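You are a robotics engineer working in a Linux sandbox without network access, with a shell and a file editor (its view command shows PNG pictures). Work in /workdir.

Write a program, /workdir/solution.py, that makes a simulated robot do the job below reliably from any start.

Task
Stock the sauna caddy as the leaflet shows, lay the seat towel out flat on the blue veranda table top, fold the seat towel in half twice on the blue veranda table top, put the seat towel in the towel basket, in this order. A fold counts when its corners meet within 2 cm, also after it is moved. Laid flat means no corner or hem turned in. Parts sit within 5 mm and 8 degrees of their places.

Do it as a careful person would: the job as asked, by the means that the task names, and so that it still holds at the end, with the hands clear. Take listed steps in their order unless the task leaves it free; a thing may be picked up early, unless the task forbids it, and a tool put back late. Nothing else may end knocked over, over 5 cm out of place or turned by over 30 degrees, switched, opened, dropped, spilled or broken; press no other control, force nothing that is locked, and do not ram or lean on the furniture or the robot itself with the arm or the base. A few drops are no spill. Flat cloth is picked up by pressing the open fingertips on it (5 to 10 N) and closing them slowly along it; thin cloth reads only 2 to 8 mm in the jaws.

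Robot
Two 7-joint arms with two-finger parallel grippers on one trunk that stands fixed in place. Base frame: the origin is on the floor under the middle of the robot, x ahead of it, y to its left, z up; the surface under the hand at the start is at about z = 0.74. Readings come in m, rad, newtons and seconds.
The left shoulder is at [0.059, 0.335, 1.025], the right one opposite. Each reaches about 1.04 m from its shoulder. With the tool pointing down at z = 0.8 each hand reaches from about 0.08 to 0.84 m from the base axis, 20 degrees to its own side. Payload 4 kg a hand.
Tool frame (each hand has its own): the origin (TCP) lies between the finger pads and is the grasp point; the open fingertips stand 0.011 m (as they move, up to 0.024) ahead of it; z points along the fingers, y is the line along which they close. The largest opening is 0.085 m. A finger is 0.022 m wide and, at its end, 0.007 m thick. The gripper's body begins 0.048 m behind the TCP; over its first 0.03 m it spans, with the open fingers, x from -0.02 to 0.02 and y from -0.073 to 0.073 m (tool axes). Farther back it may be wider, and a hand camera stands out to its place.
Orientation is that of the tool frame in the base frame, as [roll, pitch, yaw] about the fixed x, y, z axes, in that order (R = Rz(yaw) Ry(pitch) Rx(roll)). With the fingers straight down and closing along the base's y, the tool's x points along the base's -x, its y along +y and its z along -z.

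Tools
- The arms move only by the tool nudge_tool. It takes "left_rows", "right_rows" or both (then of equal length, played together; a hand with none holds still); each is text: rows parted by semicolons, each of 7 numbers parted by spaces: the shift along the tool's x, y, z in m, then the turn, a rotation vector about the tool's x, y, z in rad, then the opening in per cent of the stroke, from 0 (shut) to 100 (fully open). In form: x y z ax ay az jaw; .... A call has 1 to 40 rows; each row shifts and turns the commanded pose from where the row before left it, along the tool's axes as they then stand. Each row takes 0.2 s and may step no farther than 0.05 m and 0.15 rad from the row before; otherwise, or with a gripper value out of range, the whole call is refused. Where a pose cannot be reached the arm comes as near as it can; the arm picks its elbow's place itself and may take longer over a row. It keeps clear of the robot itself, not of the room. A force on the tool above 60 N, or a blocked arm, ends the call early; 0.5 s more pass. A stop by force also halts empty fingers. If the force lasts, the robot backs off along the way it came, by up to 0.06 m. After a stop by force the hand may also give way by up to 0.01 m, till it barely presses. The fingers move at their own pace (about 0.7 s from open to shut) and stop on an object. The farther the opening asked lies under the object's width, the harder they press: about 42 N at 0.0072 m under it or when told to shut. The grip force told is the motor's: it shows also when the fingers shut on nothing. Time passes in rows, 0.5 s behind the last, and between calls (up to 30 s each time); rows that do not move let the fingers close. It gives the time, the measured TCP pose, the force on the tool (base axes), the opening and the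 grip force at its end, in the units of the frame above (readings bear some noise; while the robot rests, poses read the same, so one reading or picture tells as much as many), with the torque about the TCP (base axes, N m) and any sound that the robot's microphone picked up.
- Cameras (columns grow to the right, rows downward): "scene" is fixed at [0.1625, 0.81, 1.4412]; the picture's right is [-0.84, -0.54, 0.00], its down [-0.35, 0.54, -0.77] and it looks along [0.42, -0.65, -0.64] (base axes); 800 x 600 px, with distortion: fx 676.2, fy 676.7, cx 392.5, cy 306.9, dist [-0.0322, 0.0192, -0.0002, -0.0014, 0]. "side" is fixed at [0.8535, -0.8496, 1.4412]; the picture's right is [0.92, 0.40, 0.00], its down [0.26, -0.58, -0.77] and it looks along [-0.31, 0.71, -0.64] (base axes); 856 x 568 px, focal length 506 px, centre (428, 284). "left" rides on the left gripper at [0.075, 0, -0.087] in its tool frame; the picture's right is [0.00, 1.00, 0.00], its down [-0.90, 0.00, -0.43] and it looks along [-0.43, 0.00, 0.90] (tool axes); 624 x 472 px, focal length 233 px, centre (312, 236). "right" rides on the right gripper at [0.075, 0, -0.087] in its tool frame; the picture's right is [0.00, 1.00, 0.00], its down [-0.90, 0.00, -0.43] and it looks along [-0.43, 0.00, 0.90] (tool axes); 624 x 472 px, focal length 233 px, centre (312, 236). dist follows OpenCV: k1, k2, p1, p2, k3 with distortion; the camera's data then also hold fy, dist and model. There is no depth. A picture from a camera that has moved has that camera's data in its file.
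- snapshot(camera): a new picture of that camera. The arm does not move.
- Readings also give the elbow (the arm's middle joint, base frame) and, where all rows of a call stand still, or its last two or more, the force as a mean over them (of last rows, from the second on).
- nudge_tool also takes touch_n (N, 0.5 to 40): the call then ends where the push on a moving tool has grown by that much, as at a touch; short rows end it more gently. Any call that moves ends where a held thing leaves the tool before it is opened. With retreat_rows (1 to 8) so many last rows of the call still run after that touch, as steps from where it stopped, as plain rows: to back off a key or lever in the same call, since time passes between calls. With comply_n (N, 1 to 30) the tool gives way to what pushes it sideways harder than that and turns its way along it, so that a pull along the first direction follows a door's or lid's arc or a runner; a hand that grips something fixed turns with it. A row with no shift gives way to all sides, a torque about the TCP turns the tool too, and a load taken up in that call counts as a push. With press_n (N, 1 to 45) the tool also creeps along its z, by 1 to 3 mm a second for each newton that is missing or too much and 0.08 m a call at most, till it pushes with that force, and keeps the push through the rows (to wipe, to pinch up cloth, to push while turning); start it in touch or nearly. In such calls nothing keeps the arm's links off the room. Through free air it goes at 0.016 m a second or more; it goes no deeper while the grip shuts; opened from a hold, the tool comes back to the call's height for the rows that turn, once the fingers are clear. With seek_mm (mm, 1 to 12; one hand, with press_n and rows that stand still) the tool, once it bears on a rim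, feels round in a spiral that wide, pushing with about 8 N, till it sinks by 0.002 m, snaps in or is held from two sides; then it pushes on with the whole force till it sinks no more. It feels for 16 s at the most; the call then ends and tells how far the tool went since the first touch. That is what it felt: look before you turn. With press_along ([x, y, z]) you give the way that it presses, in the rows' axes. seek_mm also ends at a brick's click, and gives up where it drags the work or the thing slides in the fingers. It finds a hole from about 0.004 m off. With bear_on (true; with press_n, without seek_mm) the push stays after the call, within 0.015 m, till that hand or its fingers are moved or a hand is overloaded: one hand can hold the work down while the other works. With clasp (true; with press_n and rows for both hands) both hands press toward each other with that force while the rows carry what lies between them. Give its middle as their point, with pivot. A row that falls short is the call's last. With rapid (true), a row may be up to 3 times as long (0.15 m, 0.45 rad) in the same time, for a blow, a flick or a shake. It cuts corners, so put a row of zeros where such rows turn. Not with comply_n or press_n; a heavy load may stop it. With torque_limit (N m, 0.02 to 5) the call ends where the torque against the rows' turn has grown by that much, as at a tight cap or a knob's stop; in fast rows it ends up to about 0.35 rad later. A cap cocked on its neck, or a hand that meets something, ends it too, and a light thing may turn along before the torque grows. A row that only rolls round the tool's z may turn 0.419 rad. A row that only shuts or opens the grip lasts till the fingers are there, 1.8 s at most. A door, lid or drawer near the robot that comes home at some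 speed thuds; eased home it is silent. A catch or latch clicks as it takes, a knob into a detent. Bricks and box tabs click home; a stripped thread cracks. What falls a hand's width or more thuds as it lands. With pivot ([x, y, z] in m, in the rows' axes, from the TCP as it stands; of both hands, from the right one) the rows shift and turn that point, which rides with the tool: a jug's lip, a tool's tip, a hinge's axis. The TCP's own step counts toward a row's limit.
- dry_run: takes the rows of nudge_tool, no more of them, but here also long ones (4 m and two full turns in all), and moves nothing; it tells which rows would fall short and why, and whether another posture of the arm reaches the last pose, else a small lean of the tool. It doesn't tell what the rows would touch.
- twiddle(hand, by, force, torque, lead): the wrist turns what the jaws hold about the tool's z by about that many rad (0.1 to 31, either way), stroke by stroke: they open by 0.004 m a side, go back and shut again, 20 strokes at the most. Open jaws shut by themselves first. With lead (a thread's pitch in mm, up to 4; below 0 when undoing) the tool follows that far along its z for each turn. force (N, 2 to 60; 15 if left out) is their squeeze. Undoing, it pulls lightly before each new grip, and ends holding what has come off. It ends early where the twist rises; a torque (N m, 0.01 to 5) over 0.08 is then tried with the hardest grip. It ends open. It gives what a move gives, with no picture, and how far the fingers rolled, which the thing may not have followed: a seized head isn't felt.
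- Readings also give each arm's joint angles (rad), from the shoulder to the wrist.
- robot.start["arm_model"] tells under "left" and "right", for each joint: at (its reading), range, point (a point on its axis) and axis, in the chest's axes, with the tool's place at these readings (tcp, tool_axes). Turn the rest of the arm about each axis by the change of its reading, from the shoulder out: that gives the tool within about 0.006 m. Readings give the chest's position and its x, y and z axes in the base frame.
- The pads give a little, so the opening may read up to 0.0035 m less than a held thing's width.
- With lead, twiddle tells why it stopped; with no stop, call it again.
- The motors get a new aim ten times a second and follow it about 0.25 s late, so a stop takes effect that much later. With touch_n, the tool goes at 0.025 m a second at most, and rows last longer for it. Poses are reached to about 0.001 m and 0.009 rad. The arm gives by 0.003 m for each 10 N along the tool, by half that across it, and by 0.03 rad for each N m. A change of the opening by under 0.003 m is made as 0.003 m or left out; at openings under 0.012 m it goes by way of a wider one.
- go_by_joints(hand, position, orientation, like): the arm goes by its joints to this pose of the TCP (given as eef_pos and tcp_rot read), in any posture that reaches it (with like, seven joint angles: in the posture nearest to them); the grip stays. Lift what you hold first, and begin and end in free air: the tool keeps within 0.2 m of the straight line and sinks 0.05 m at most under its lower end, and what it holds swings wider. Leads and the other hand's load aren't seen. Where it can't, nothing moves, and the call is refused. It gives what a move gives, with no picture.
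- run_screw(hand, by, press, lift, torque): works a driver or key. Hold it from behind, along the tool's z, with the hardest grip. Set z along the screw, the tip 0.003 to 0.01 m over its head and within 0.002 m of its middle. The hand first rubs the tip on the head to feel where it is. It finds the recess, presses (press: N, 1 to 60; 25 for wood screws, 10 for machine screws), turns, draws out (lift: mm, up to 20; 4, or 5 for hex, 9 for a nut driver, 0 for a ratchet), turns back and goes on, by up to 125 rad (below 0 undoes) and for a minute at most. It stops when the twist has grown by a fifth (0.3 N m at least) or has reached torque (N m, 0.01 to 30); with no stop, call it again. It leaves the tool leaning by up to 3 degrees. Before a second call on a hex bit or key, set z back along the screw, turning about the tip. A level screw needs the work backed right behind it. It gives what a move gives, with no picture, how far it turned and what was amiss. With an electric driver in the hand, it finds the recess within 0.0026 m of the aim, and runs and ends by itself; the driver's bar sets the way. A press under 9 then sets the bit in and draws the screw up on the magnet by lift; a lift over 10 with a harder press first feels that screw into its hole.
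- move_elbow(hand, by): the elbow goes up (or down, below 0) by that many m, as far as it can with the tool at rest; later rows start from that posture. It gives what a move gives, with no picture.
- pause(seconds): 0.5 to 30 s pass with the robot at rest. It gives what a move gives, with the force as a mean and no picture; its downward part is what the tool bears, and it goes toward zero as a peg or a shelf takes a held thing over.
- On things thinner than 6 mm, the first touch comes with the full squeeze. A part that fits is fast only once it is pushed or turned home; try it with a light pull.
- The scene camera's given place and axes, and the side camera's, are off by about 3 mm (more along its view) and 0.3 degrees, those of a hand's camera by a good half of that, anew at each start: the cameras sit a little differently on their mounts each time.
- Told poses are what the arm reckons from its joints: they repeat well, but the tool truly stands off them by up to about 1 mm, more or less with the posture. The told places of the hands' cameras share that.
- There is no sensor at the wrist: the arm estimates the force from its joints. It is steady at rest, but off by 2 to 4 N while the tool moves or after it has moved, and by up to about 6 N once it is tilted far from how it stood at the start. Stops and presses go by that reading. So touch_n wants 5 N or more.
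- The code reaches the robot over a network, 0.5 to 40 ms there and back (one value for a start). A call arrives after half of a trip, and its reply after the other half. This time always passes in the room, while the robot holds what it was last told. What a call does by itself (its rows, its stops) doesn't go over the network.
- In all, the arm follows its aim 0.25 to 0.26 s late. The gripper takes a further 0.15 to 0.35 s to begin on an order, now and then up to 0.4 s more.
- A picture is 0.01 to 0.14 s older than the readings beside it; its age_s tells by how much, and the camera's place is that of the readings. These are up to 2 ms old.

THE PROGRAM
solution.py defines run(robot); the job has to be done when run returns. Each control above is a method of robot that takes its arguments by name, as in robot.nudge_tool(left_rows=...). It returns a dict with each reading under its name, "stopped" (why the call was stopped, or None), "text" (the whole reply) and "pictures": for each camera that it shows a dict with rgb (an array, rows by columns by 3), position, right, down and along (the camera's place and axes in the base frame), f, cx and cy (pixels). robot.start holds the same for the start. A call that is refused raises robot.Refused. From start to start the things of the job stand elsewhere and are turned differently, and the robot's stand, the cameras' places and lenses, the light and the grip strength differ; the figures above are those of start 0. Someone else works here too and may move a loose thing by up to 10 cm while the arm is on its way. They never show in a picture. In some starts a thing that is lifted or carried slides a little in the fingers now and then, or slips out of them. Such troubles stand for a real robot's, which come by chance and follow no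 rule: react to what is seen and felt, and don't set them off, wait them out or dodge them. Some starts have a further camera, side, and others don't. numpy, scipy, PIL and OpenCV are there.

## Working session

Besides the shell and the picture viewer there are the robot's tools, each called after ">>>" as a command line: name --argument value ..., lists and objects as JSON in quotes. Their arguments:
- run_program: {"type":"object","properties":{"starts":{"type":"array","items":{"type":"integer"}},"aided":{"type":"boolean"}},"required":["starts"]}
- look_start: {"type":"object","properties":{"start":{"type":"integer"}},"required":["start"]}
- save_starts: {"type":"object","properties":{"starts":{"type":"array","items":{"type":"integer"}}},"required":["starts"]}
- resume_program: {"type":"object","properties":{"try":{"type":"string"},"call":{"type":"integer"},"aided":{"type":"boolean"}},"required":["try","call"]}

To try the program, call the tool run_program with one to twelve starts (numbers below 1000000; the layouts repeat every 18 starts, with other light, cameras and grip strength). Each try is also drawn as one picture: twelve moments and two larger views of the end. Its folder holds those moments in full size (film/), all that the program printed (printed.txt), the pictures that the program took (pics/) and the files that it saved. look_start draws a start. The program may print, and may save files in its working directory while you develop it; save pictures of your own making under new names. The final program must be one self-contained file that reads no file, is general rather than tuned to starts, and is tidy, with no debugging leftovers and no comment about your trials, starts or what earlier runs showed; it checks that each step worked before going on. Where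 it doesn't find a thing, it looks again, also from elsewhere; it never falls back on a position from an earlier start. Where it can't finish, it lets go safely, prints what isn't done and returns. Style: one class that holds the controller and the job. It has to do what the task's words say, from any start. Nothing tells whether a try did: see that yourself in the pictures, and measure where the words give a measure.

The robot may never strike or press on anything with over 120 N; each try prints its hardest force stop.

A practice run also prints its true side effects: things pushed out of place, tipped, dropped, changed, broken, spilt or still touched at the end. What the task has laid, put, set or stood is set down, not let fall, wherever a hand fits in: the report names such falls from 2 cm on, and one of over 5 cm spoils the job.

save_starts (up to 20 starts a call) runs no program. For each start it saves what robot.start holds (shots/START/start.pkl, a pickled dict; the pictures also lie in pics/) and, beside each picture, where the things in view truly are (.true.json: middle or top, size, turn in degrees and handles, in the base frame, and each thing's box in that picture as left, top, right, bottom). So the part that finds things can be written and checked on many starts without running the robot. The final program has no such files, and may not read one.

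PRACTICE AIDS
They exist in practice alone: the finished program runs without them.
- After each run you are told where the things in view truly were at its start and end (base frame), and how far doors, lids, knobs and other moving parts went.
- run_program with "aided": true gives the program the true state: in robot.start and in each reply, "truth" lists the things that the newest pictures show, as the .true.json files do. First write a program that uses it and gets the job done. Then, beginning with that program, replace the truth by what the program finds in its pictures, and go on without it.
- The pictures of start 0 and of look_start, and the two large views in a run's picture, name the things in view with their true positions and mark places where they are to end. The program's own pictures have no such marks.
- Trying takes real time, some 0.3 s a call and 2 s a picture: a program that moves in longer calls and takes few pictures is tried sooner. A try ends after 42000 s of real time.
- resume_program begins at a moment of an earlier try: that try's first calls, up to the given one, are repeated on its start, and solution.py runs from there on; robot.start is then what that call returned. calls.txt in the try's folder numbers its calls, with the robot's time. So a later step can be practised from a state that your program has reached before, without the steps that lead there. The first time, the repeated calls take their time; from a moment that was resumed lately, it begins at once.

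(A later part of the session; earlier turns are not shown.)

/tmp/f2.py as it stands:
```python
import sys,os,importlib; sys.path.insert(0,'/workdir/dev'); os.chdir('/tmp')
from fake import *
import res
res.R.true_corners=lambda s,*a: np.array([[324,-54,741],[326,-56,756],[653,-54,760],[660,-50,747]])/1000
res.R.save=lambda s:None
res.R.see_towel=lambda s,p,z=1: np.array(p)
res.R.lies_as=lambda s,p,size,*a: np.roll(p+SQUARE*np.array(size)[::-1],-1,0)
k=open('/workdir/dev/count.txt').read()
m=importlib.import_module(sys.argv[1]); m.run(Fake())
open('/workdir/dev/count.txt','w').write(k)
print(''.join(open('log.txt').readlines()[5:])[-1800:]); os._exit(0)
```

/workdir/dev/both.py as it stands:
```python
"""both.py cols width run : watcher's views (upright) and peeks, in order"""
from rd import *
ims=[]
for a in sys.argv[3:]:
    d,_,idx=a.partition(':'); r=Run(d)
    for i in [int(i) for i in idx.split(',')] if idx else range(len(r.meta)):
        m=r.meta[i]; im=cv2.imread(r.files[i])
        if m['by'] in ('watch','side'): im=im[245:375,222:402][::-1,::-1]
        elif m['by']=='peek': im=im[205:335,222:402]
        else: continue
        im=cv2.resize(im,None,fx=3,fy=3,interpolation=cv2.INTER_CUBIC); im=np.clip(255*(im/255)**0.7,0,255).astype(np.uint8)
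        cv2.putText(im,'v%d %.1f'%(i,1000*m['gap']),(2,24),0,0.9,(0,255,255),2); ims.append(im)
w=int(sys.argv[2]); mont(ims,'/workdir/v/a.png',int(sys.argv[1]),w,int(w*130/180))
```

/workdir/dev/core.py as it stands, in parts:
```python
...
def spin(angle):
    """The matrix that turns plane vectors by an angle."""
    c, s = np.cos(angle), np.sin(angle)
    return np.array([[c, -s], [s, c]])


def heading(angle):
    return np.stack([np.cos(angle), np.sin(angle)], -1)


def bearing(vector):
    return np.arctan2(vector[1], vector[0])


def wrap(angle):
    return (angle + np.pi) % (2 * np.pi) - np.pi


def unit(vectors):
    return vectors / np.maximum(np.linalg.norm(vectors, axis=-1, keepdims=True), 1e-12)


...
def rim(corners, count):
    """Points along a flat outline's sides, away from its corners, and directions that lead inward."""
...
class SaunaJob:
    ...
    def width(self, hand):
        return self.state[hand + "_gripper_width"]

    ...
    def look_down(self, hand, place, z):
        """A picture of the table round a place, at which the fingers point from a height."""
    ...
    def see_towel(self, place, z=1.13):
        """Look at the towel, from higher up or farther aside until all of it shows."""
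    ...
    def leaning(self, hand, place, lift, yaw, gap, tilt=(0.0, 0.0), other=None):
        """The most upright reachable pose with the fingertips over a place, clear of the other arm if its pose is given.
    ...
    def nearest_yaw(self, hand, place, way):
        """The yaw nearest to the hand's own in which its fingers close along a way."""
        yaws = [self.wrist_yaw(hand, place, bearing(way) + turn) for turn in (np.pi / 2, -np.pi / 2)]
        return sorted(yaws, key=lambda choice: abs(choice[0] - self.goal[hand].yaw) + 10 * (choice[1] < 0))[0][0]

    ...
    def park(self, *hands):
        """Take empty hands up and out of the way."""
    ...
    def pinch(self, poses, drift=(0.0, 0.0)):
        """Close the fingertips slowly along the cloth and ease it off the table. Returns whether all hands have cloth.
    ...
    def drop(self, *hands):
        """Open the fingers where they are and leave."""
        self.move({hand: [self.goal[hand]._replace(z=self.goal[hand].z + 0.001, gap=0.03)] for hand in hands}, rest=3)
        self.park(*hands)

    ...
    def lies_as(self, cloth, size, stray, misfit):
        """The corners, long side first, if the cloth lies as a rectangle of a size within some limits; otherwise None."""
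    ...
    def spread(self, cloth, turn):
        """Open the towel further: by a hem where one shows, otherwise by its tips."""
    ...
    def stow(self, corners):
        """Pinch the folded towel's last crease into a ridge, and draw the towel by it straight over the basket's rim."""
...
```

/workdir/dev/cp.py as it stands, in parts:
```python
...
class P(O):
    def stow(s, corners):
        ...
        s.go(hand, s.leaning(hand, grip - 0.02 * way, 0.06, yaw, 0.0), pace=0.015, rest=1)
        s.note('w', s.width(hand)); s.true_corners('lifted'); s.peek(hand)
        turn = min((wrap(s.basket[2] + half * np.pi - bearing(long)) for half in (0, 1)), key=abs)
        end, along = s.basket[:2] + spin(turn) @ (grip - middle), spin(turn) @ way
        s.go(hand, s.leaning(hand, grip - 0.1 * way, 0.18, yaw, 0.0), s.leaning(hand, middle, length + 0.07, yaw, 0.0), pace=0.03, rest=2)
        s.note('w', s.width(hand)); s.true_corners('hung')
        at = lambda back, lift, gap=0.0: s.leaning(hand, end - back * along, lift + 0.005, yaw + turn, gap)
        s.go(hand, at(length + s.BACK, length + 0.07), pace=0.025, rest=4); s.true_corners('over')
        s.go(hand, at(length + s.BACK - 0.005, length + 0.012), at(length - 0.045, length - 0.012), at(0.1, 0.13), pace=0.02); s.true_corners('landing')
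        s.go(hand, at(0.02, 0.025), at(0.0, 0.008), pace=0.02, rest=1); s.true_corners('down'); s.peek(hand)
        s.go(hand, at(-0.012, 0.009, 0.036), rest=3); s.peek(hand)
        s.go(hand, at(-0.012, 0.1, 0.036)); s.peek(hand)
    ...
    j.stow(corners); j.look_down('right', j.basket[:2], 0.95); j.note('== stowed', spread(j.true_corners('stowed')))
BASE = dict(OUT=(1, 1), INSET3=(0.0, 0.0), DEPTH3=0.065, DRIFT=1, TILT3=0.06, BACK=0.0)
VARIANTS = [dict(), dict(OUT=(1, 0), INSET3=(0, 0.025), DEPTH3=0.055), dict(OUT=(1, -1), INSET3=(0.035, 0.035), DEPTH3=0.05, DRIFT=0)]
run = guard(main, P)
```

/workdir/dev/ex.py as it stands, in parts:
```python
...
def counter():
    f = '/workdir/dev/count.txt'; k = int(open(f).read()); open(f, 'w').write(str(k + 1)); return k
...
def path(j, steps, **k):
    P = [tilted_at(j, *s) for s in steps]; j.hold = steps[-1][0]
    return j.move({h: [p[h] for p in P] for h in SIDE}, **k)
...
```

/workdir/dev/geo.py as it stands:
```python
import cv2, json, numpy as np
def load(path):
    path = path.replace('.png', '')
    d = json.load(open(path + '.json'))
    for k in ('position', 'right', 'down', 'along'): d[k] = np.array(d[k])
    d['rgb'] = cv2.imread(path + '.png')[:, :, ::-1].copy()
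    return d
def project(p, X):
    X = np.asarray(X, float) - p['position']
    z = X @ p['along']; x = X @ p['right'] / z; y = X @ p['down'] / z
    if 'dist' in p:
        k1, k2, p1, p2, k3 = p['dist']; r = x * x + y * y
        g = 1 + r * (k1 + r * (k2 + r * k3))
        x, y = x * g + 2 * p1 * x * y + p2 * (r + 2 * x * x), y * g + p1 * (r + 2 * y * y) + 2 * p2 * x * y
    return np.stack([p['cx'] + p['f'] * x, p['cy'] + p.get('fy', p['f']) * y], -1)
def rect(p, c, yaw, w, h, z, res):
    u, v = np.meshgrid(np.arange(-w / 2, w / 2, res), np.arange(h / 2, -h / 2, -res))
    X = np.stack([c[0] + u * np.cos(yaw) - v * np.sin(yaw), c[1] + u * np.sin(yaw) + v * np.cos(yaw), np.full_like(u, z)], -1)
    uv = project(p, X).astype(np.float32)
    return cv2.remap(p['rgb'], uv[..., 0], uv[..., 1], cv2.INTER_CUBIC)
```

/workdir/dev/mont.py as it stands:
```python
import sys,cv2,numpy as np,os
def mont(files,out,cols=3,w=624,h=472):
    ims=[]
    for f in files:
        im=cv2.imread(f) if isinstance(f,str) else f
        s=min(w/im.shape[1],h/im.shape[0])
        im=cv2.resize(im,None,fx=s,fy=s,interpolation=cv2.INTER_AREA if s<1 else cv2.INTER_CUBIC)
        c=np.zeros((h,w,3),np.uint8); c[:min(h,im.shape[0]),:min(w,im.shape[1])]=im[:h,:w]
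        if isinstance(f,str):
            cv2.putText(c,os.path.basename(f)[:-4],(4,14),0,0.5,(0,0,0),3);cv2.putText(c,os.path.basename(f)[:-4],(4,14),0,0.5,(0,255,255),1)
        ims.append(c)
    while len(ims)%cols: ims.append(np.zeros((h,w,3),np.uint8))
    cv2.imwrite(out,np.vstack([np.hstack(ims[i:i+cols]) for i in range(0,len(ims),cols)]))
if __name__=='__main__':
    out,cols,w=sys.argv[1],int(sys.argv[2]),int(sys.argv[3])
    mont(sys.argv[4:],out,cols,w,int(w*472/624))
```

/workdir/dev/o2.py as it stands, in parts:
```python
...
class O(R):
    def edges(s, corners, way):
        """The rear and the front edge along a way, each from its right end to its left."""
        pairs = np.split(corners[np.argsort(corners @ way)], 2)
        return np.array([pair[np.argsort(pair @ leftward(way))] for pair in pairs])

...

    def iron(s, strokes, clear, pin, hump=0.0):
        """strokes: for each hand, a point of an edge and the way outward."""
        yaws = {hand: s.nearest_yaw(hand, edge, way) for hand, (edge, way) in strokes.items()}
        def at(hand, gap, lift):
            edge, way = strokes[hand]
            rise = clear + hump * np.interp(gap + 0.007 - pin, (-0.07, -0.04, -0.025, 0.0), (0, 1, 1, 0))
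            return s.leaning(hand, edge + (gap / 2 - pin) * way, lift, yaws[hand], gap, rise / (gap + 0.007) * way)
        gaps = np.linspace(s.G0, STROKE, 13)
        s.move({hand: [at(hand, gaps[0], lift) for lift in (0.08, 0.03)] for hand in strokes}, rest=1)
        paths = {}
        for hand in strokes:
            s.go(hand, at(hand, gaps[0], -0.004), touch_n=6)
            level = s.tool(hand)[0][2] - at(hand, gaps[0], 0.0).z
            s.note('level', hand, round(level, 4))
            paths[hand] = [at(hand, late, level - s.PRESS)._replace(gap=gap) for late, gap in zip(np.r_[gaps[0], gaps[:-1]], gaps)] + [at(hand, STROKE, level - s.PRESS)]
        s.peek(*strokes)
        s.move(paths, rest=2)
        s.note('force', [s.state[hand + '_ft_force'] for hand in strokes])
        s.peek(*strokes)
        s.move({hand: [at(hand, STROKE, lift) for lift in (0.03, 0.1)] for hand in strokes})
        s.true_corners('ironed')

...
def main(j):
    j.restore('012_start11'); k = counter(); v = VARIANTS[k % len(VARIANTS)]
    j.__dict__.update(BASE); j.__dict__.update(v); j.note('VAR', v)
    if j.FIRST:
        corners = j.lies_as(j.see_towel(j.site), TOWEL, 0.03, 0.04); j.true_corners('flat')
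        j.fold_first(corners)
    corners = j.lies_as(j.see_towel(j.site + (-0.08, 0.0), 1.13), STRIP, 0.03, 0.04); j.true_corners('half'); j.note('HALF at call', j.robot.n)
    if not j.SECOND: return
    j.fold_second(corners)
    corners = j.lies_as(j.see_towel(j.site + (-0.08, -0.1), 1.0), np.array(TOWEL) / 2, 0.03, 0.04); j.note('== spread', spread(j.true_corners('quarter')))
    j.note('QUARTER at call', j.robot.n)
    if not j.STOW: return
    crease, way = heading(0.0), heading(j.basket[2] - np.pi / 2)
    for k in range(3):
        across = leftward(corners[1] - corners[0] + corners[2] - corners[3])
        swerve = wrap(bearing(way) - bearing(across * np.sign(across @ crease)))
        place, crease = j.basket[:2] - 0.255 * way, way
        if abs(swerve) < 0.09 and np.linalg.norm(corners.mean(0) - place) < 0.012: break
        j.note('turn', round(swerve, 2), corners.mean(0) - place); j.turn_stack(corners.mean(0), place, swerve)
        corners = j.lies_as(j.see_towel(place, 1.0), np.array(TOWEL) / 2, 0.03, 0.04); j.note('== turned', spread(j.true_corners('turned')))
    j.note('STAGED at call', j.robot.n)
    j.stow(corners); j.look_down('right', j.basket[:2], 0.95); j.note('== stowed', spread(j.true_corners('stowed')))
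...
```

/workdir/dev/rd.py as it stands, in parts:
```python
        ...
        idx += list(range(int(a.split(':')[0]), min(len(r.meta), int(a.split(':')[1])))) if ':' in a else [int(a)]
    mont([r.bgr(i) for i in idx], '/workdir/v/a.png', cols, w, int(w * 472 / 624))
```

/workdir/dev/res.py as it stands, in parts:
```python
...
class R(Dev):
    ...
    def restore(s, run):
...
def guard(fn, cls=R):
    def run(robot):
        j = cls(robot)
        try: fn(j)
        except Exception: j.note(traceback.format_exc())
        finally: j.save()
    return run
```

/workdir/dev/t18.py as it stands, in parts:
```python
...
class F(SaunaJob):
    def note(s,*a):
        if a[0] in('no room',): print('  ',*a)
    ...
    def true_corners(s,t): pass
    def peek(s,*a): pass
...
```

>>> resume_program --try "061_start11" --call 304 --aided true

```text
start 11: the program ran to its end; ended at 519 s after 30 calls; force stops 0; side effects: none; picture: runs/062_start11/film.png
truly, at the start (base frame, m): sauna caddy middle [0.518, 0.431, 0.751], turned -89.0 degrees; brown scent bottle middle [0.473, 0.252, 0.785], turned -10.0 degrees; green scent bottle middle [0.456, 0.054, 0.785], turned 76.0 degrees; grey scent bottle middle [0.583, 0.138, 0.785], turned 20.0 degrees; foot balm pot middle [0.299, 0.191, 0.766], turned 135.0 degrees; round yellow soap middle [0.364, 0.019, 0.758], turned -65.0 degrees; round bath brush middle [0.482, 0.181, 0.773], turned -59.0 degrees; berry cordial can middle [0.591, 0.212, 0.786], turned 46.0 degrees; berry cordial can middle [0.641, -0.006, 0.786], turned 26.0 degrees; seat towel middle [0.446, -0.115, 0.759], its own corners [[0.456, -0.01, 0.741], [0.511, -0.158, 0.741], [0.392, -0.23, 0.742], [0.347, -0.063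, 0.756]], 27% lying open; blue veranda table top top [0.62, -0.05, 0.74], turned -90.0 degrees; towel basket top [0.538, -0.43, 0.745], turned -114.0 degrees; towel basket middle [0.538, -0.43, 0.76], turned -114.0 degrees; sauna caddy leaflet middle [0.83, 0.223, 0.873], turned -95.0 degrees
truly, at the end (base frame, m): sauna caddy middle [0.518, 0.431, 0.751], turned -89.0 degrees; brown scent bottle middle [0.561, 0.468, 0.793], turned -92.0 degrees; green scent bottle middle [0.563, 0.397, 0.793], turned 136.0 degrees; grey scent bottle middle [0.483, 0.466, 0.793], turned 19.0 degrees; foot balm pot middle [0.484, 0.395, 0.774], turned 135.0 degrees; round yellow soap middle [0.405, 0.463, 0.766], turned -65.0 degrees; round bath brush middle [0.407, 0.393, 0.781], turned -59.0 degrees; berry cordial can middle [0.639, 0.399, 0.794], turned 39.0 degrees; berry cordial can middle [0.637, 0.47, 0.794], turned 25.0 degrees; seat towel middle [0.561, -0.418, 0.757], its own corners [[0.568, -0.534, 0.772], [0.572, -0.521, 0.746], [0.571, -0.53, 0.76], [0.577, -0.533, 0.747]], 23% lying open; blue veranda table top top [0.62, -0.05, 0.74], turned -90.0 degrees; towel basket top [0.538, -0.43, 0.745], turned -114.0 degrees; towel basket middle [0.538, -0.43, 0.76], turned -114.0 degrees
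```

```bash
cd /workdir; tail -n +6 runs/062_start11/log.txt | cut -c1-200; cd dev; python both.py 6 280 '062*'; cp ../v/a.png ../v/b.png; python rd.py '062*' 1 624 7
```

```text
[0 v-1 t486 r0] VAR {}
[2 v0 t487 r2] sheet [4. 4. 8. 1.] stray 6.1 area 1.064
[3 v0 t487 r3] C quarter [[318, -151, 17], [317, -158, 0], [318, -151, 4], [322, -165, 9]] 0.761
[7 v1 t495 r11] touch right [ 0.337 -0.145  0.756 -0.784  0.     0.06   0.077] 0.0001
[8 v1 t499 r44] shut [(0.0065, [-0.6, -4.4, 17.5])]
[9 v1 t501 r70] eased [0.0061]
[11 v2 t501 r72] C pinched [[350, -107, 49], [357, -114, 8], [353, -110, 29], [362, -121, 17]] 0.79
[12 v2 t503 r84] w 0.0047
[13 v2 t503 r85] C lifted [[365, -89, 101], [371, -98, 60], [368, -93, 81], [377, -104, 69]] 0.842
[15 v3 t506 r105] w 0.0047
[16 v3 t506 r106] C hung [[391, -39, 326], [397, -49, 285], [394, -44, 306], [403, -55, 294]] 1.067
[18 v3 t509 r130] C over [[450, -301, 332], [462, -304, 291], [456, -302, 312], [470, -305, 300]] 1.073
[20 v3 t512 r152] C landing [[511, -395, 175], [523, -400, 133], [517, -398, 154], [531, -403, 143]] 0.916
[22 v3 t515 r174] C down [[564, -478, 54], [573, -485, 13], [569, -481, 34], [581, -489, 22]] 0.807
[30 v7 t519 r191] C stowed [[568, -534, 31], [572, -521, 5], [571, -530, 19], [577, -533, 6]] 0.808
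[30 v7 t519 r191] == stowed 29
```

View /workdir/v/b.png

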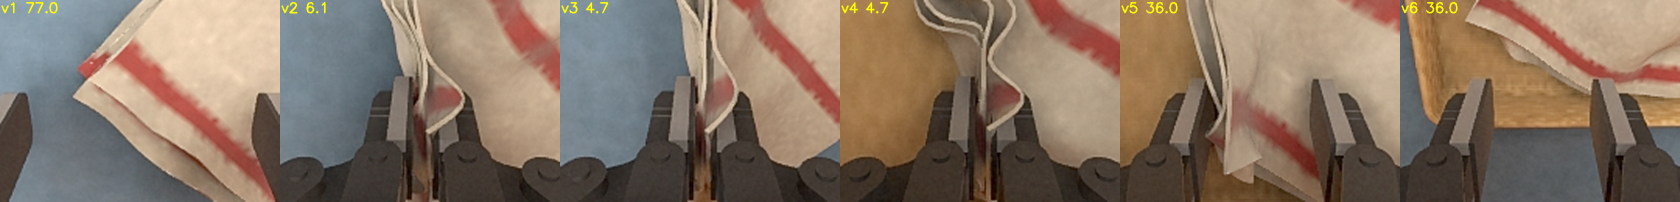

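View /workdir/runs/062_start11/film.png

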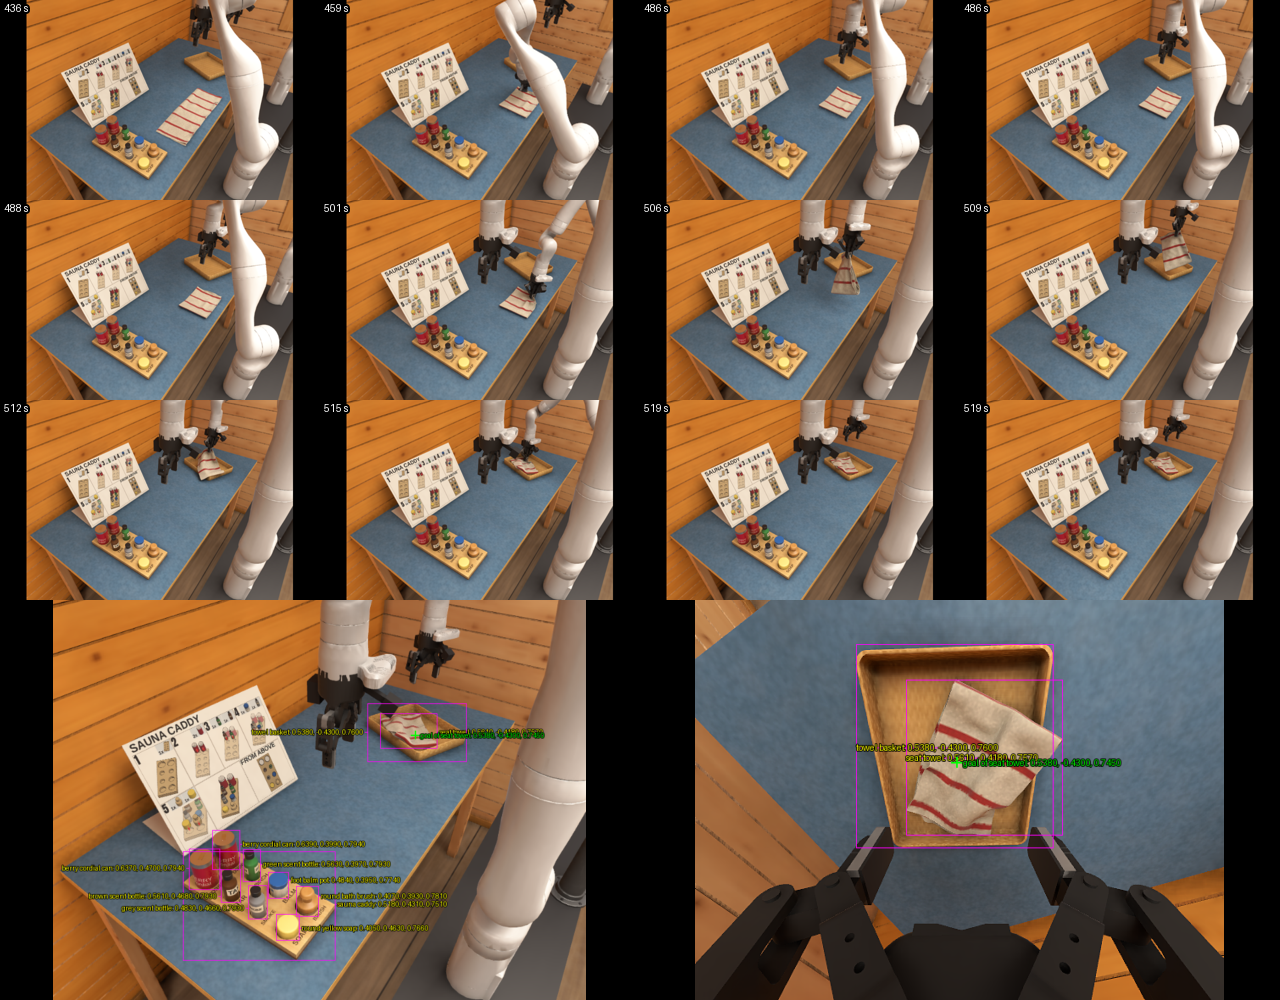

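```bash
cd /workdir
cat > dev/sc2.py <<'E'
"""sc2.py run x0 y0 x1 y1 cols width [first last]: crops of the scene pictures"""
from rd import *
d=glob.glob('/workdir/runs/'+sys.argv[1])[0]; x0,y0,x1,y1,cols,w=map(int,sys.argv[2:8])
fs=sorted(glob.glob(d+'/pics/*_scene.png'),key=lambda f:int(os.path.basename(f).split('_')[0]))
if len(sys.argv)>8: fs=fs[int(sys.argv[8]):int(sys.argv[9])]
ims=[]
for f in fs:
    im=cv2.resize(cv2.imread(f)[y0:y1,x0:x1],(w,int(w*(y1-y0)/(x1-x0))),interpolation=cv2.INTER_CUBIC); cv2.putText(im,os.path.basename(f)[:4],(2,18),0,0.6,(0,255,255),2); ims.append(im)
mont(ims,'/workdir/v/a.png',cols,w,ims[0].shape[0])
E
cd dev; python sc2.py '062*' 440 30 680 380 7 230 -7 99
```

```text
(no output)
```

View /workdir/v/a.png

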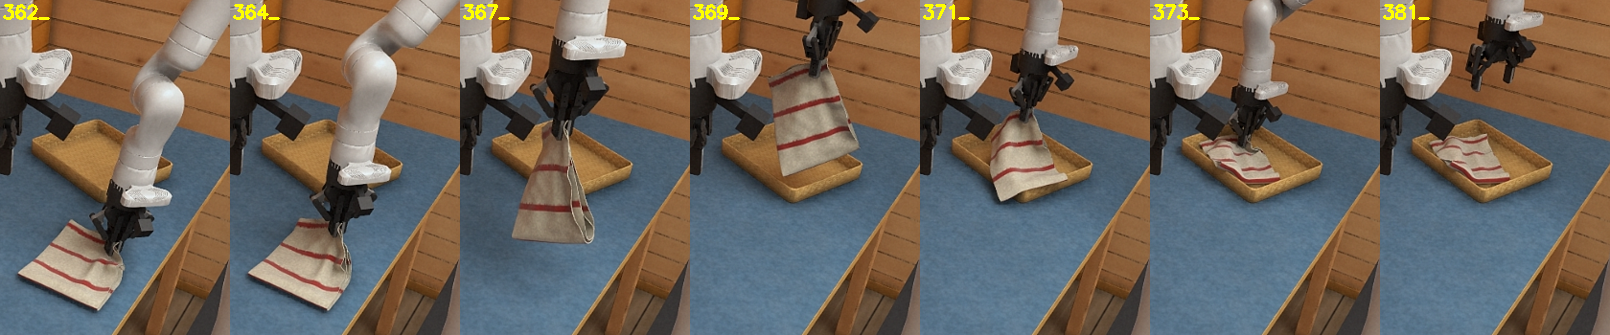

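```bash
cd /workdir/dev; sed -i 's/BACK=0.0)/BACK=-0.04)/' cp.py; sed -i 's/at(length - 0.045, length - 0.012), at(0.1, 0.13)/at(length - 0.045 + s.BACK \/ 2, length - 0.02), at(0.09, 0.12)/' cp.py; cat count.txt
cat > ../lg.sh <<'E'
#!/bin/bash
# lg.sh run... : the log without its head
for r in "$@"; do for d in /workdir/runs/${r}*; do echo "--- ${d##*/}"; tail -n +6 $d/log.txt | grep -vE "touch|level|force|sheet| at call" | cut -d']' -f2- | cut -c1-150; done; done
E
chmod +x ../lg.sh
```

```text
1
```

>>> resume_program --try "061_start11" --call 304 --aided true

```text
start 11: the program ran to its end; ended at 520 s after 30 calls; force stops 0; side effects: none; picture: runs/063_start11/film.png
truly, at the start (base frame, m): sauna caddy middle [0.518, 0.431, 0.751], turned -89.0 degrees; brown scent bottle middle [0.473, 0.252, 0.785], turned -10.0 degrees; green scent bottle middle [0.456, 0.054, 0.785], turned 76.0 degrees; grey scent bottle middle [0.583, 0.138, 0.785], turned 20.0 degrees; foot balm pot middle [0.299, 0.191, 0.766], turned 135.0 degrees; round yellow soap middle [0.364, 0.019, 0.758], turned -65.0 degrees; round bath brush middle [0.482, 0.181, 0.773], turned -59.0 degrees; berry cordial can middle [0.591, 0.212, 0.786], turned 46.0 degrees; berry cordial can middle [0.641, -0.006, 0.786], turned 26.0 degrees; seat towel middle [0.446, -0.115, 0.759], its own corners [[0.456, -0.01, 0.741], [0.511, -0.158, 0.741], [0.392, -0.23, 0.742], [0.347, -0.063, 0.756]], 27% lying open; blue veranda table top top [0.62, -0.05, 0.74], turned -90.0 degrees; towel basket top [0.538, -0.43, 0.745], turned -114.0 degrees; towel basket middle [0.538, -0.43, 0.76], turned -114.0 degrees; sauna caddy leaflet middle [0.83, 0.223, 0.873], turned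 -95.0 degrees
truly, at the end (base frame, m): sauna caddy middle [0.518, 0.431, 0.751], turned -89.0 degrees; brown scent bottle middle [0.561, 0.468, 0.793], turned -92.0 degrees; green scent bottle middle [0.563, 0.397, 0.793], turned 136.0 degrees; grey scent bottle middle [0.483, 0.466, 0.793], turned 19.0 degrees; foot balm pot middle [0.484, 0.395, 0.774], turned 135.0 degrees; round yellow soap middle [0.405, 0.463, 0.766], turned -65.0 degrees; round bath brush middle [0.407, 0.393, 0.781], turned -59.0 degrees; berry cordial can middle [0.639, 0.399, 0.794], turned 39.0 degrees; berry cordial can middle [0.637, 0.47, 0.794], turned 25.0 degrees; seat towel middle [0.58, -0.445, 0.758], its own corners [[0.55, -0.55, 0.766], [0.548, -0.535, 0.752], [0.55, -0.542, 0.756], [0.558, -0.549, 0.746]], 19% lying open; blue veranda table top top [0.62, -0.05, 0.74], turned -90.0 degrees; towel basket top [0.538, -0.43, 0.745], turned -114.0 degrees; towel basket middle [0.538, -0.43, 0.76], turned -114.0 degrees
```

>>> resume_program --try "061_start11" --call 304 --aided true

```text
start 11: the program ran to its end; ended at 522 s after 30 calls; force stops 0; side effects: none; picture: runs/064_start11/film.png
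truly, at the start (base frame, m): sauna caddy middle [0.518, 0.431, 0.751], turned -89.0 degrees; brown scent bottle middle [0.473, 0.252, 0.785], turned -10.0 degrees; green scent bottle middle [0.456, 0.054, 0.785], turned 76.0 degrees; grey scent bottle middle [0.583, 0.138, 0.785], turned 20.0 degrees; foot balm pot middle [0.299, 0.191, 0.766], turned 135.0 degrees; round yellow soap middle [0.364, 0.019, 0.758], turned -65.0 degrees; round bath brush middle [0.482, 0.181, 0.773], turned -59.0 degrees; berry cordial can middle [0.591, 0.212, 0.786], turned 46.0 degrees; berry cordial can middle [0.641, -0.006, 0.786], turned 26.0 degrees; seat towel middle [0.446, -0.115, 0.759], its own corners [[0.456, -0.01, 0.741], [0.511, -0.158, 0.741], [0.392, -0.23, 0.742], [0.347, -0.063, 0.756]], 27% lying open; blue veranda table top top [0.62, -0.05, 0.74], turned -90.0 degrees; towel basket top [0.538, -0.43, 0.745], turned -114.0 degrees; towel basket middle [0.538, -0.43, 0.76], turned -114.0 degrees; sauna caddy leaflet middle [0.83, 0.223, 0.873], turned -95.0 degrees
truly, at the end (base frame, m): sauna caddy middle [0.518, 0.431, 0.751], turned -89.0 degrees; brown scent bottle middle [0.561, 0.468, 0.793], turned -92.0 degrees; green scent bottle middle [0.563, 0.397, 0.793], turned 136.0 degrees; grey scent bottle middle [0.483, 0.466, 0.793], turned 19.0 degrees; foot balm pot middle [0.484, 0.395, 0.774], turned 135.0 degrees; round yellow soap middle [0.405, 0.463, 0.766], turned -65.0 degrees; round bath brush middle [0.407, 0.393, 0.781], turned -59.0 degrees; berry cordial can middle [0.639, 0.399, 0.794], turned 39.0 degrees; berry cordial can middle [0.637, 0.47, 0.794], turned 25.0 degrees; seat towel middle [0.547, -0.413, 0.758], its own corners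 [[0.613, -0.553, 0.757], [0.53, -0.302, 0.779], [0.609, -0.547, 0.746], [0.617, -0.551, 0.752]], 23% lying open; blue veranda table top top [0.62, -0.05, 0.74], turned -90.0 degrees; towel basket top [0.538, -0.43, 0.745], turned -114.0 degrees; towel basket middle [0.538, -0.43, 0.76], turned -114.0 degrees
```

```bash
cd /workdir; ./lg.sh 063 064; cd dev; python both.py 6 270 '063*' '064*'; cp ../v/a.png ../v/b.png; python sc2.py '063*' 440 30 680 380 7 230 -7 99; cp ../v/a.png ../v/c.png; python sc2.py '064*' 440 30 680 380 7 230 -7 99; cat > st.py <<'E'
import sys, cv2, numpy as np
ims=[cv2.imread('/workdir/v/%s.png'%n) for n in sys.argv[1:]]; w=max(i.shape[1] for i in ims)
cv2.imwrite('/workdir/v/a.png', np.vstack([np.pad(i,((0,0),(0,w-i.shape[1]),(0,0))) for i in ims]))
E
python st.py b c a
```

```text
--- 063_start11
 VAR {'OUT': (1, 0), 'INSET3': (0, 0.025), 'DEPTH3': 0.055}
 C quarter [[318, -151, 17], [317, -158, 0], [318, -151, 4], [322, -165, 9]] 0.761
 shut [(0.0068, [2.6, -5.6, 16.7])]
 eased [0.0058]
 C pinched [[316, -117, 47], [325, -114, 9], [324, -114, 34], [324, -114, 22]] 0.792
 w 0.0058
 C lifted [[331, -97, 99], [340, -96, 61], [339, -94, 85], [340, -95, 73]] 0.843
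 w 0.0058
 C hung [[378, -56, 330], [387, -55, 292], [386, -53, 317], [386, -54, 305]] 1.075
 C over [[459, -339, 335], [467, -340, 297], [467, -338, 321], [467, -338, 310]] 1.08
 C landing [[498, -416, 163], [506, -418, 125], [506, -416, 149], [506, -417, 138]] 0.907
 C down [[542, -493, 55], [547, -495, 20], [549, -494, 41], [549, -495, 29]] 0.799
 C stowed [[550, -550, 25], [548, -535, 11], [550, -542, 15], [558, -549, 5]] 0.79
 == stowed 21
--- 064_start11
 VAR {'OUT': (1, -1), 'INSET3': (0.035, 0.035), 'DEPTH3': 0.05, 'DRIFT': 0}
 C quarter [[318, -151, 17], [317, -158, 0], [318, -151, 4], [322, -165, 9]] 0.761
 shut [(0.0047, [2.2, 0.2, 9.3])]
 eased [0.0043]
 C pinched [[321, -157, 35], [325, -170, 7], [318, -155, 22], [341, -161, 38]] 0.781
 w 0.0043
 C lifted [[339, -143, 76], [324, -170, 6], [331, -137, 66], [354, -143, 83]] 0.826
 w 0.0043
 C hung [[375, -82, 316], [364, -79, 14], [368, -77, 306], [391, -81, 323]] 1.066
 C over [[508, -374, 324], [487, -283, 50], [504, -379, 313], [513, -359, 328]] 1.072
 C landing [[560, -460, 141], [502, -289, 35], [556, -465, 130], [565, -445, 146]] 0.89
 C down [[605, -538, 30], [518, -297, 37], [600, -543, 19], [610, -523, 34]] 0.794
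 C stowed [[613, -553, 16], [530, -302, 38], [609, -547, 5], [617, -551, 11]] 0.795
 == stowed 265
```

View /workdir/v/a.png

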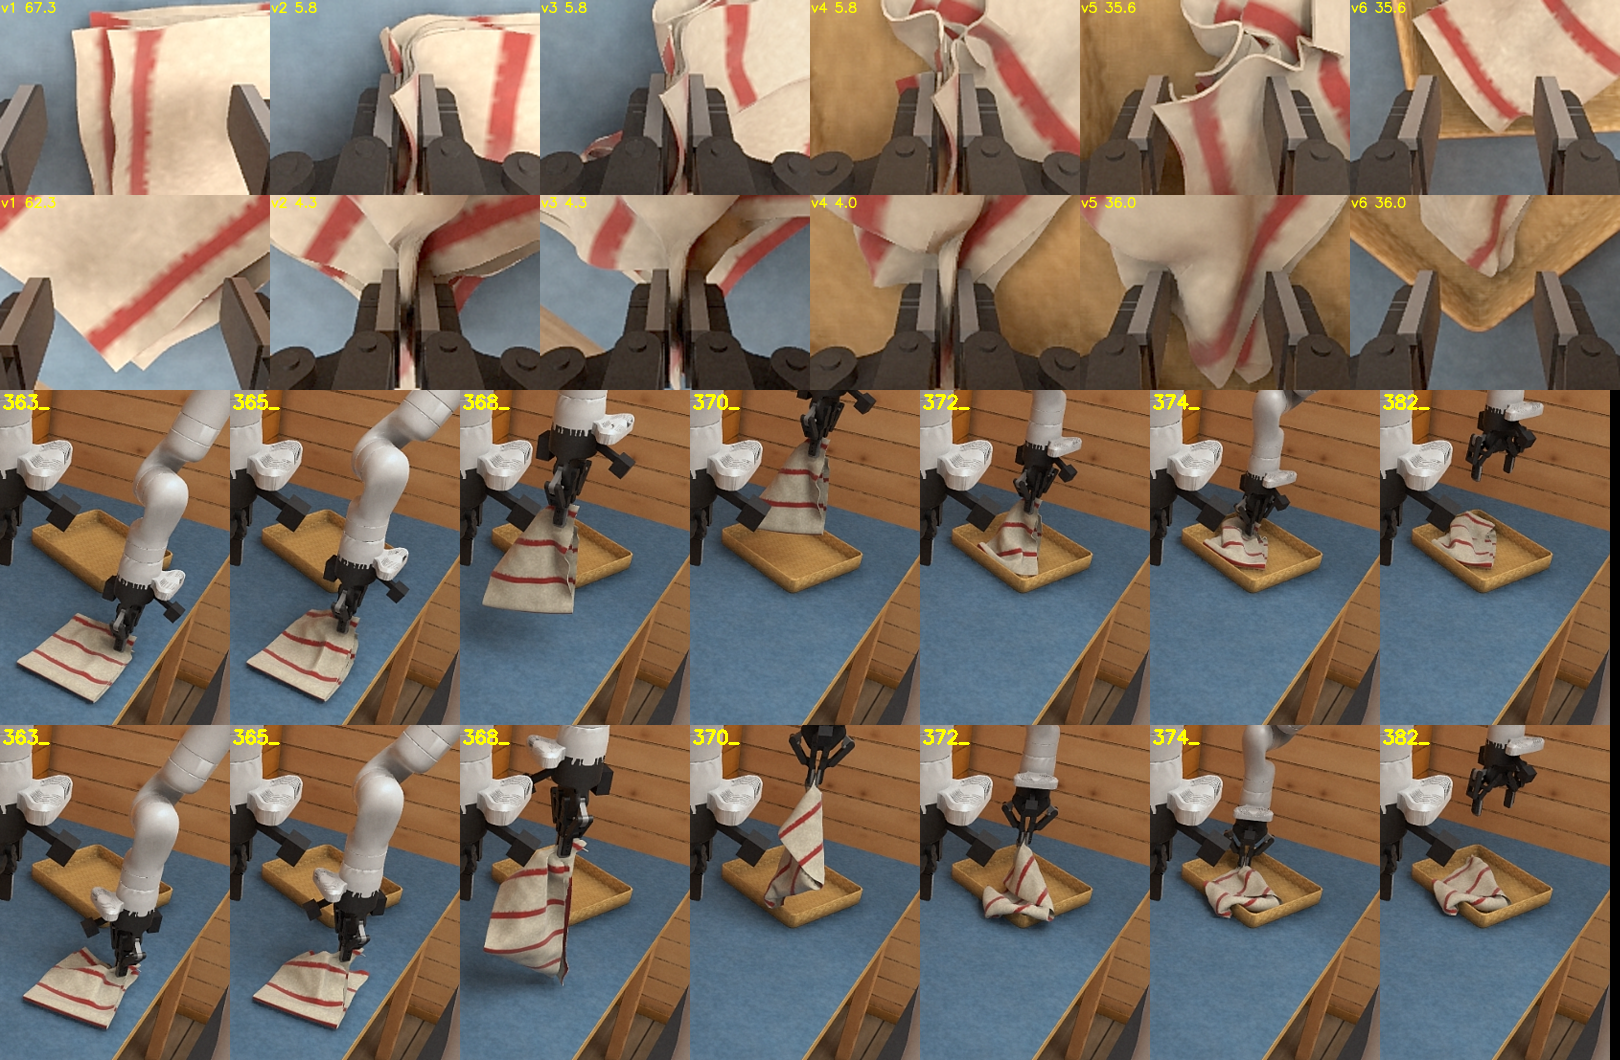

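```bash
cd /workdir/dev
grep -n "^BASKET\|^STROKE\|^TOWEL\|^TABLE" core.py; grep -n "^def hand_boxes" -A14 core.py; grep -n "^def tip_reach" -A5 core.py; grep -n "^def find_basket" -A32 core.py; python - <<'E'
import json
for t in json.load(open('/workdir/shots/0/pics/000_scene.true.json')) if __import__('os').path.exists('/workdir/shots/0/pics/000_scene.true.json') else []:
    if 'basket' in str(t): print(t)
E
ls ../shots/0 ../shots/0/pics
```

```text
11:TABLE = 0.74
12:STROKE = 0.085
53:BASKET = (0.275, 0.225, 0.04)
54:TABLE_DEPTH = 0.69
55:TOWEL = (0.43, 0.33)
116:def hand_boxes(gap):
117-    """The hand as boxes (low corner, high corner) in the tool's axes; the first six are the fingers."""
118-    tip, half = tip_reach(gap), max(gap, 0.0) / 2
119-    finger = [((-0.011, half, tip - 0.042), (0.011, half + 0.015, tip)),
120-              ((-0.02, half + 0.004, tip - 0.062), (0.02, half + 0.034, tip - 0.04)),
121-              ((-0.02, 0.0, -0.1), (0.02, 0.058 + half / 3, -0.048))]
122-    mirrored = [((a[0], -b[1], a[2]), (b[0], -a[1], b[2])) for a, b in finger]
123-    body = [((-0.058, -0.025, -0.12), (0.0, 0.025, -0.079)), ((-0.04, -0.04, -0.2), (0.04, 0.04, -0.098)),
124-            ((0.066, -0.016, -0.115), (0.102, 0.016, -0.079)), ((0.0, -0.047, -0.175), (0.082, 0.047, -0.132))]
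125-    return np.array(finger + mirrored + body)
126-
127-
128-def box_points(boxes, spacing):
129-    """Points that fill boxes, corners included."""
130-    clouds = []
111:def tip_reach(gap):
112-    """How far the fingertips stand ahead of the grasp point."""
113-    return np.sqrt(0.057 ** 2 - (max(gap, 0.0) / 2 - 0.005) ** 2) - 0.0325
114-
115-
116-def hand_boxes(gap):
364:def find_basket(views, low=(0.3, -0.65, -0.8), high=(0.8, -0.1, 0.8)):
365-    corners = np.array([(-0.5, -0.5, 1), (0.5, -0.5, 1), (0.5, 0.5, 1), (-0.5, 0.5, 1)]) * BASKET + TABLE * UP
366-    return fit_outline(views, lambda soft: soft[..., 0] - 0.5 * soft[..., 2], corners, low, high)
367-
368-
369-def warmth(view, grid, z=TABLE + 0.003):
370-    """For the points of a level grid: log(red / blue), log(red / green), red, and whether they are in view."""
371-    pixels = project(view, raised(grid, z))
372-    red, green, blue = np.moveaxis(np.log(sample(view["rgb"], pixels) + 0.02), -1, 0)
373-    return cv2.GaussianBlur(red - blue, (0, 0), 0.8), red - green, np.exp(red), sample(view["free"], pixels) > 0.5
374-
375-
376-def table_front(view):
377-    """The x of the table's front edge, or None if too little of it shows."""
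378-    grid = plane_grid((0.1, -0.4), (0.7, 0.4), 0.003)
379-    warm, _, _, shown = warmth(view, grid)
380-    blue = cv2.morphologyEx(np.uint8(shown & (warm < np.percentile(warm[shown], 8) + 0.3)), cv2.MORPH_OPEN, np.ones((9, 9)))
381-    first = blue.argmax(0)
382-    edge = grid[first[(first > 3) & shown[first - 3, np.arange(len(first))]], 0, 0]
383-    return np.percentile(edge, 30) if len(edge) > 40 else None
384-
385-
386-def map_cloth(view, grid, clear):
387-    """The largest red-striped thing that lies on the clear part of the blue table, or None."""
388-    warm, redness, light, shown = warmth(view, grid)
389-    clear = clear & shown
390-    table = np.percentile(warm[clear], 20) if clear.any() else 0.0
391-    other = clear & (warm > table + 0.35)
392-    if other.sum() < 3000:
393-        return None
394-    lit = light > 0.38 * np.percentile(light[other], 95)  # the table is warm too where it lies in deep shadow
395-    mask = np.uint8(clear & lit & (warm > 0.4 * table + 0.6 * np.median(warm[other & lit])))
396-    mask = cv2.morphologyEx(cv2.morphologyEx(mask, cv2.MORPH_CLOSE, np.ones((3, 3))), cv2.MORPH_OPEN, np.ones((2, 2)))
../shots/0:
pics
start.pkl

../shots/0/pics:
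000_left.json
000_left.png
000_left.true.json
000_right.json
000_right.png
000_right.true.json
000_scene.json
000_scene.png
000_scene.true.json
000_side.json
000_side.png
000_side.true.json
```

```bash
cd /workdir/dev; python - <<'E'
t=open('o2.py').read()
t=t.replace("def iron(s, strokes, clear, pin, hump=0.0):","def iron(s, strokes, clear, pin, hump=0.0, floor=0.0, stroke=STROKE):")
t=t.replace("edge + (gap / 2 - pin) * way, lift, yaws[hand], gap, rise","edge + (gap / 2 - pin) * way, floor + lift, yaws[hand], gap, rise")
t=t.replace("np.linspace(s.G0, STROKE, 13)","np.linspace(s.G0, stroke, 1 + round((stroke - s.G0) / 0.006))").replace("[at(hand, STROKE, level - s.PRESS)]","[at(hand, stroke, level - s.PRESS)]").replace("[at(hand, STROKE, lift) for lift in (0.03, 0.1)]","[at(hand, stroke, lift) for lift in (0.03, 0.1)]")
open('o2.py','w').write(t)
E
cat > cp.py <<'E'
"""stow by the short free edge"""
from o2 import *
import o2
class P(O):
    def stow(s, corners):
        hand, depth = 'right', s.DEPTH3
        creased, free = s.edges(corners, heading(-np.pi / 2))
        way, across = unit(free.mean(0) - creased.mean(0)), unit(free[1] - free[0])
        gap, length = depth + 0.012, TOWEL[0] / 2 - depth
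        grip = free[0] + s.INSET3 * across - depth * way
        yaw = s.nearest_yaw(hand, grip, way)
        pose = s.leaning(hand, grip + gap / 2 * way, 0.0, yaw, gap, -s.TILT3 * way)
        s.park('left')
        s.go(hand, *(pose._replace(z=pose.z + lift) for lift in (0.1, 0.025)), rest=1); s.peek(hand)
        if not s.pinch({hand: pose}, -way): return s.drop(hand)
        s.true_corners('pinched')
        s.go(hand, s.leaning(hand, grip - 0.02 * way, 0.06, yaw, 0.0), pace=0.015, rest=1)
        s.note('w', s.width(hand)); s.peek(hand)
        turn = min((wrap(s.basket[2] + half * np.pi - bearing(way)) for half in (0, 1)), key=abs)
        along = spin(turn) @ way
        middle = s.basket[:2] - s.REAR * along
        end = middle + spin(turn) @ (grip - corners.mean(0))
        s.go(hand, s.leaning(hand, grip - 0.07 * way, 0.14, yaw, 0.0), s.leaning(hand, grip - 0.08 * way, length + 0.08, yaw, 0.0), pace=0.03, rest=2)
        s.note('w', s.width(hand)); s.true_corners('hung')
        at = lambda back, lift, gap=0.0: s.leaning(hand, end - back * along, lift + 0.005, yaw + turn, gap)
        s.go(hand, at(length + s.BACK, length + 0.08), pace=0.025, rest=4); s.true_corners('over')
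        s.go(hand, at(length + s.BACK, length + 0.005), at(0.6 * length, 0.65 * length), pace=0.02); s.true_corners('landing')
        s.go(hand, at(0.02, 0.03), at(0.0, 0.012), pace=0.02, rest=1); s.true_corners('down'); s.peek(hand)
        s.go(hand, at(-0.008, 0.012, 0.036), rest=3); s.peek(hand)
        s.go(hand, at(-0.008, 0.1, 0.036)); s.note('== left', spread(s.true_corners('left')))
        edge = middle + spin(turn) @ (free[0] + s.IRON3 * across - corners.mean(0))
        s.iron({hand: (edge, along)}, s.CLEAR3, 0.07, floor=0.005, stroke=0.075)
def main(j):
    j.restore('012_start11'); k = counter(); v = VARIANTS[k % len(VARIANTS)]
    j.__dict__.update(o2.BASE); j.__dict__.update(BASE); j.__dict__.update(v); j.note('VAR', v)
    corners = j.lies_as(j.see_towel(j.site + (-0.08, -0.1), 1.0), np.array(TOWEL) / 2, 0.03, 0.04); j.true_corners('quarter')
    j.stow(corners); j.look_down('right', j.basket[:2], 0.95); j.note('== stowed', spread(j.true_corners('stowed')))
BASE = dict(INSET3=0.075, DEPTH3=0.055, TILT3=0.06, BACK=-0.025, REAR=0.008, IRON3=0.02, CLEAR3=0.004)
VARIANTS = [dict(), dict(INSET3=0.055, DEPTH3=0.048)]
run = guard(main, P)
E
python -u /tmp/f2.py cp 2>&1 | tail -4; echo 0 > count.txt
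```

```text
[19 v4 t0 r0] level right -0.004
[21 v5 t0 r0] force [[0.0, 0.0, 0.0]]
[25 v7 t0 r0] == stowed 336
```

>>> resume_program --try "061_start11" --call 304 --aided true

```text
start 11: the program ran to its end; ended at 532 s after 36 calls; force stops 0; side effects: none; picture: runs/065_start11/film.png
truly, at the start (base frame, m): sauna caddy middle [0.518, 0.431, 0.751], turned -89.0 degrees; brown scent bottle middle [0.473, 0.252, 0.785], turned -10.0 degrees; green scent bottle middle [0.456, 0.054, 0.785], turned 76.0 degrees; grey scent bottle middle [0.583, 0.138, 0.785], turned 20.0 degrees; foot balm pot middle [0.299, 0.191, 0.766], turned 135.0 degrees; round yellow soap middle [0.364, 0.019, 0.758], turned -65.0 degrees; round bath brush middle [0.482, 0.181, 0.773], turned -59.0 degrees; berry cordial can middle [0.591, 0.212, 0.786], turned 46.0 degrees; berry cordial can middle [0.641, -0.006, 0.786], turned 26.0 degrees; seat towel middle [0.446, -0.115, 0.759], its own corners [[0.456, -0.01, 0.741], [0.511, -0.158, 0.741], [0.392, -0.23, 0.742], [0.347, -0.063, 0.756]], 27% lying open; blue veranda table top top [0.62, -0.05, 0.74], turned -90.0 degrees; towel basket top [0.538, -0.43, 0.745], turned -114.0 degrees; towel basket middle [0.538, -0.43, 0.76], turned -114.0 degrees; sauna caddy leaflet middle [0.83, 0.223, 0.873], turned -95.0 degrees
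truly, at the end (base frame, m): sauna caddy middle [0.518, 0.431, 0.751], turned -89.0 degrees; brown scent bottle middle [0.561, 0.468, 0.793], turned -92.0 degrees; green scent bottle middle [0.563, 0.397, 0.793], turned 136.0 degrees; grey scent bottle middle [0.483, 0.466, 0.793], turned 19.0 degrees; foot balm pot middle [0.484, 0.395, 0.774], turned 135.0 degrees; round yellow soap middle [0.405, 0.463, 0.766], turned -65.0 degrees; round bath brush middle [0.407, 0.393, 0.781], turned -59.0 degrees; berry cordial can middle [0.639, 0.399, 0.794], turned 39.0 degrees; berry cordial can middle [0.637, 0.47, 0.794], turned 25.0 degrees; seat towel middle [0.527, -0.451, 0.762], its own corners [[0.558, -0.378, 0.785], [0.503, -0.462, 0.779], [0.504, -0.451, 0.787], [0.504, -0.475, 0.779]], 16% lying open; blue veranda table top top [0.62, -0.05, 0.74], turned -90.0 degrees; towel basket top [0.538, -0.43, 0.745], turned -114.0 degrees; towel basket middle [0.538, -0.43, 0.76], turned -114.0 degrees
```

>>> resume_program --try "061_start11" --call 304 --aided true

```text
start 11: the program ran to its end; ended at 532 s after 36 calls; force stops 0; side effects: none; picture: runs/066_start11/film.png
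truly, at the start (base frame, m): sauna caddy middle [0.518, 0.431, 0.751], turned -89.0 degrees; brown scent bottle middle [0.473, 0.252, 0.785], turned -10.0 degrees; green scent bottle middle [0.456, 0.054, 0.785], turned 76.0 degrees; grey scent bottle middle [0.583, 0.138, 0.785], turned 20.0 degrees; foot balm pot middle [0.299, 0.191, 0.766], turned 135.0 degrees; round yellow soap middle [0.364, 0.019, 0.758], turned -65.0 degrees; round bath brush middle [0.482, 0.181, 0.773], turned -59.0 degrees; berry cordial can middle [0.591, 0.212, 0.786], turned 46.0 degrees; berry cordial can middle [0.641, -0.006, 0.786], turned 26.0 degrees; seat towel middle [0.446, -0.115, 0.759], its own corners [[0.456, -0.01, 0.741], [0.511, -0.158, 0.741], [0.392, -0.23, 0.742], [0.347, -0.063, 0.756]], 27% lying open; blue veranda table top top [0.62, -0.05, 0.74], turned -90.0 degrees; towel basket top [0.538, -0.43, 0.745], turned -114.0 degrees; towel basket middle [0.538, -0.43, 0.76], turned -114.0 degrees; sauna caddy leaflet middle [0.83, 0.223, 0.873], turned -95.0 degrees
truly, at the end (base frame, m): sauna caddy middle [0.518, 0.431, 0.751], turned -89.0 degrees; brown scent bottle middle [0.561, 0.468, 0.793], turned -92.0 degrees; green scent bottle middle [0.563, 0.397, 0.793], turned 136.0 degrees; grey scent bottle middle [0.483, 0.466, 0.793], turned 19.0 degrees; foot balm pot middle [0.484, 0.395, 0.774], turned 135.0 degrees; round yellow soap middle [0.405, 0.463, 0.766], turned -65.0 degrees; round bath brush middle [0.407, 0.393, 0.781], turned -59.0 degrees; berry cordial can middle [0.639, 0.399, 0.794], turned 39.0 degrees; berry cordial can middle [0.637, 0.47, 0.794], turned 25.0 degrees; seat towel middle [0.525, -0.462, 0.757], its own corners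 [[0.59, -0.413, 0.746], [0.539, -0.487, 0.775], [0.538, -0.445, 0.788], [0.572, -0.424, 0.759]], 18% lying open; blue veranda table top top [0.62, -0.05, 0.74], turned -90.0 degrees; towel basket top [0.538, -0.43, 0.745], turned -114.0 degrees; towel basket middle [0.538, -0.43, 0.76], turned -114.0 degrees
```

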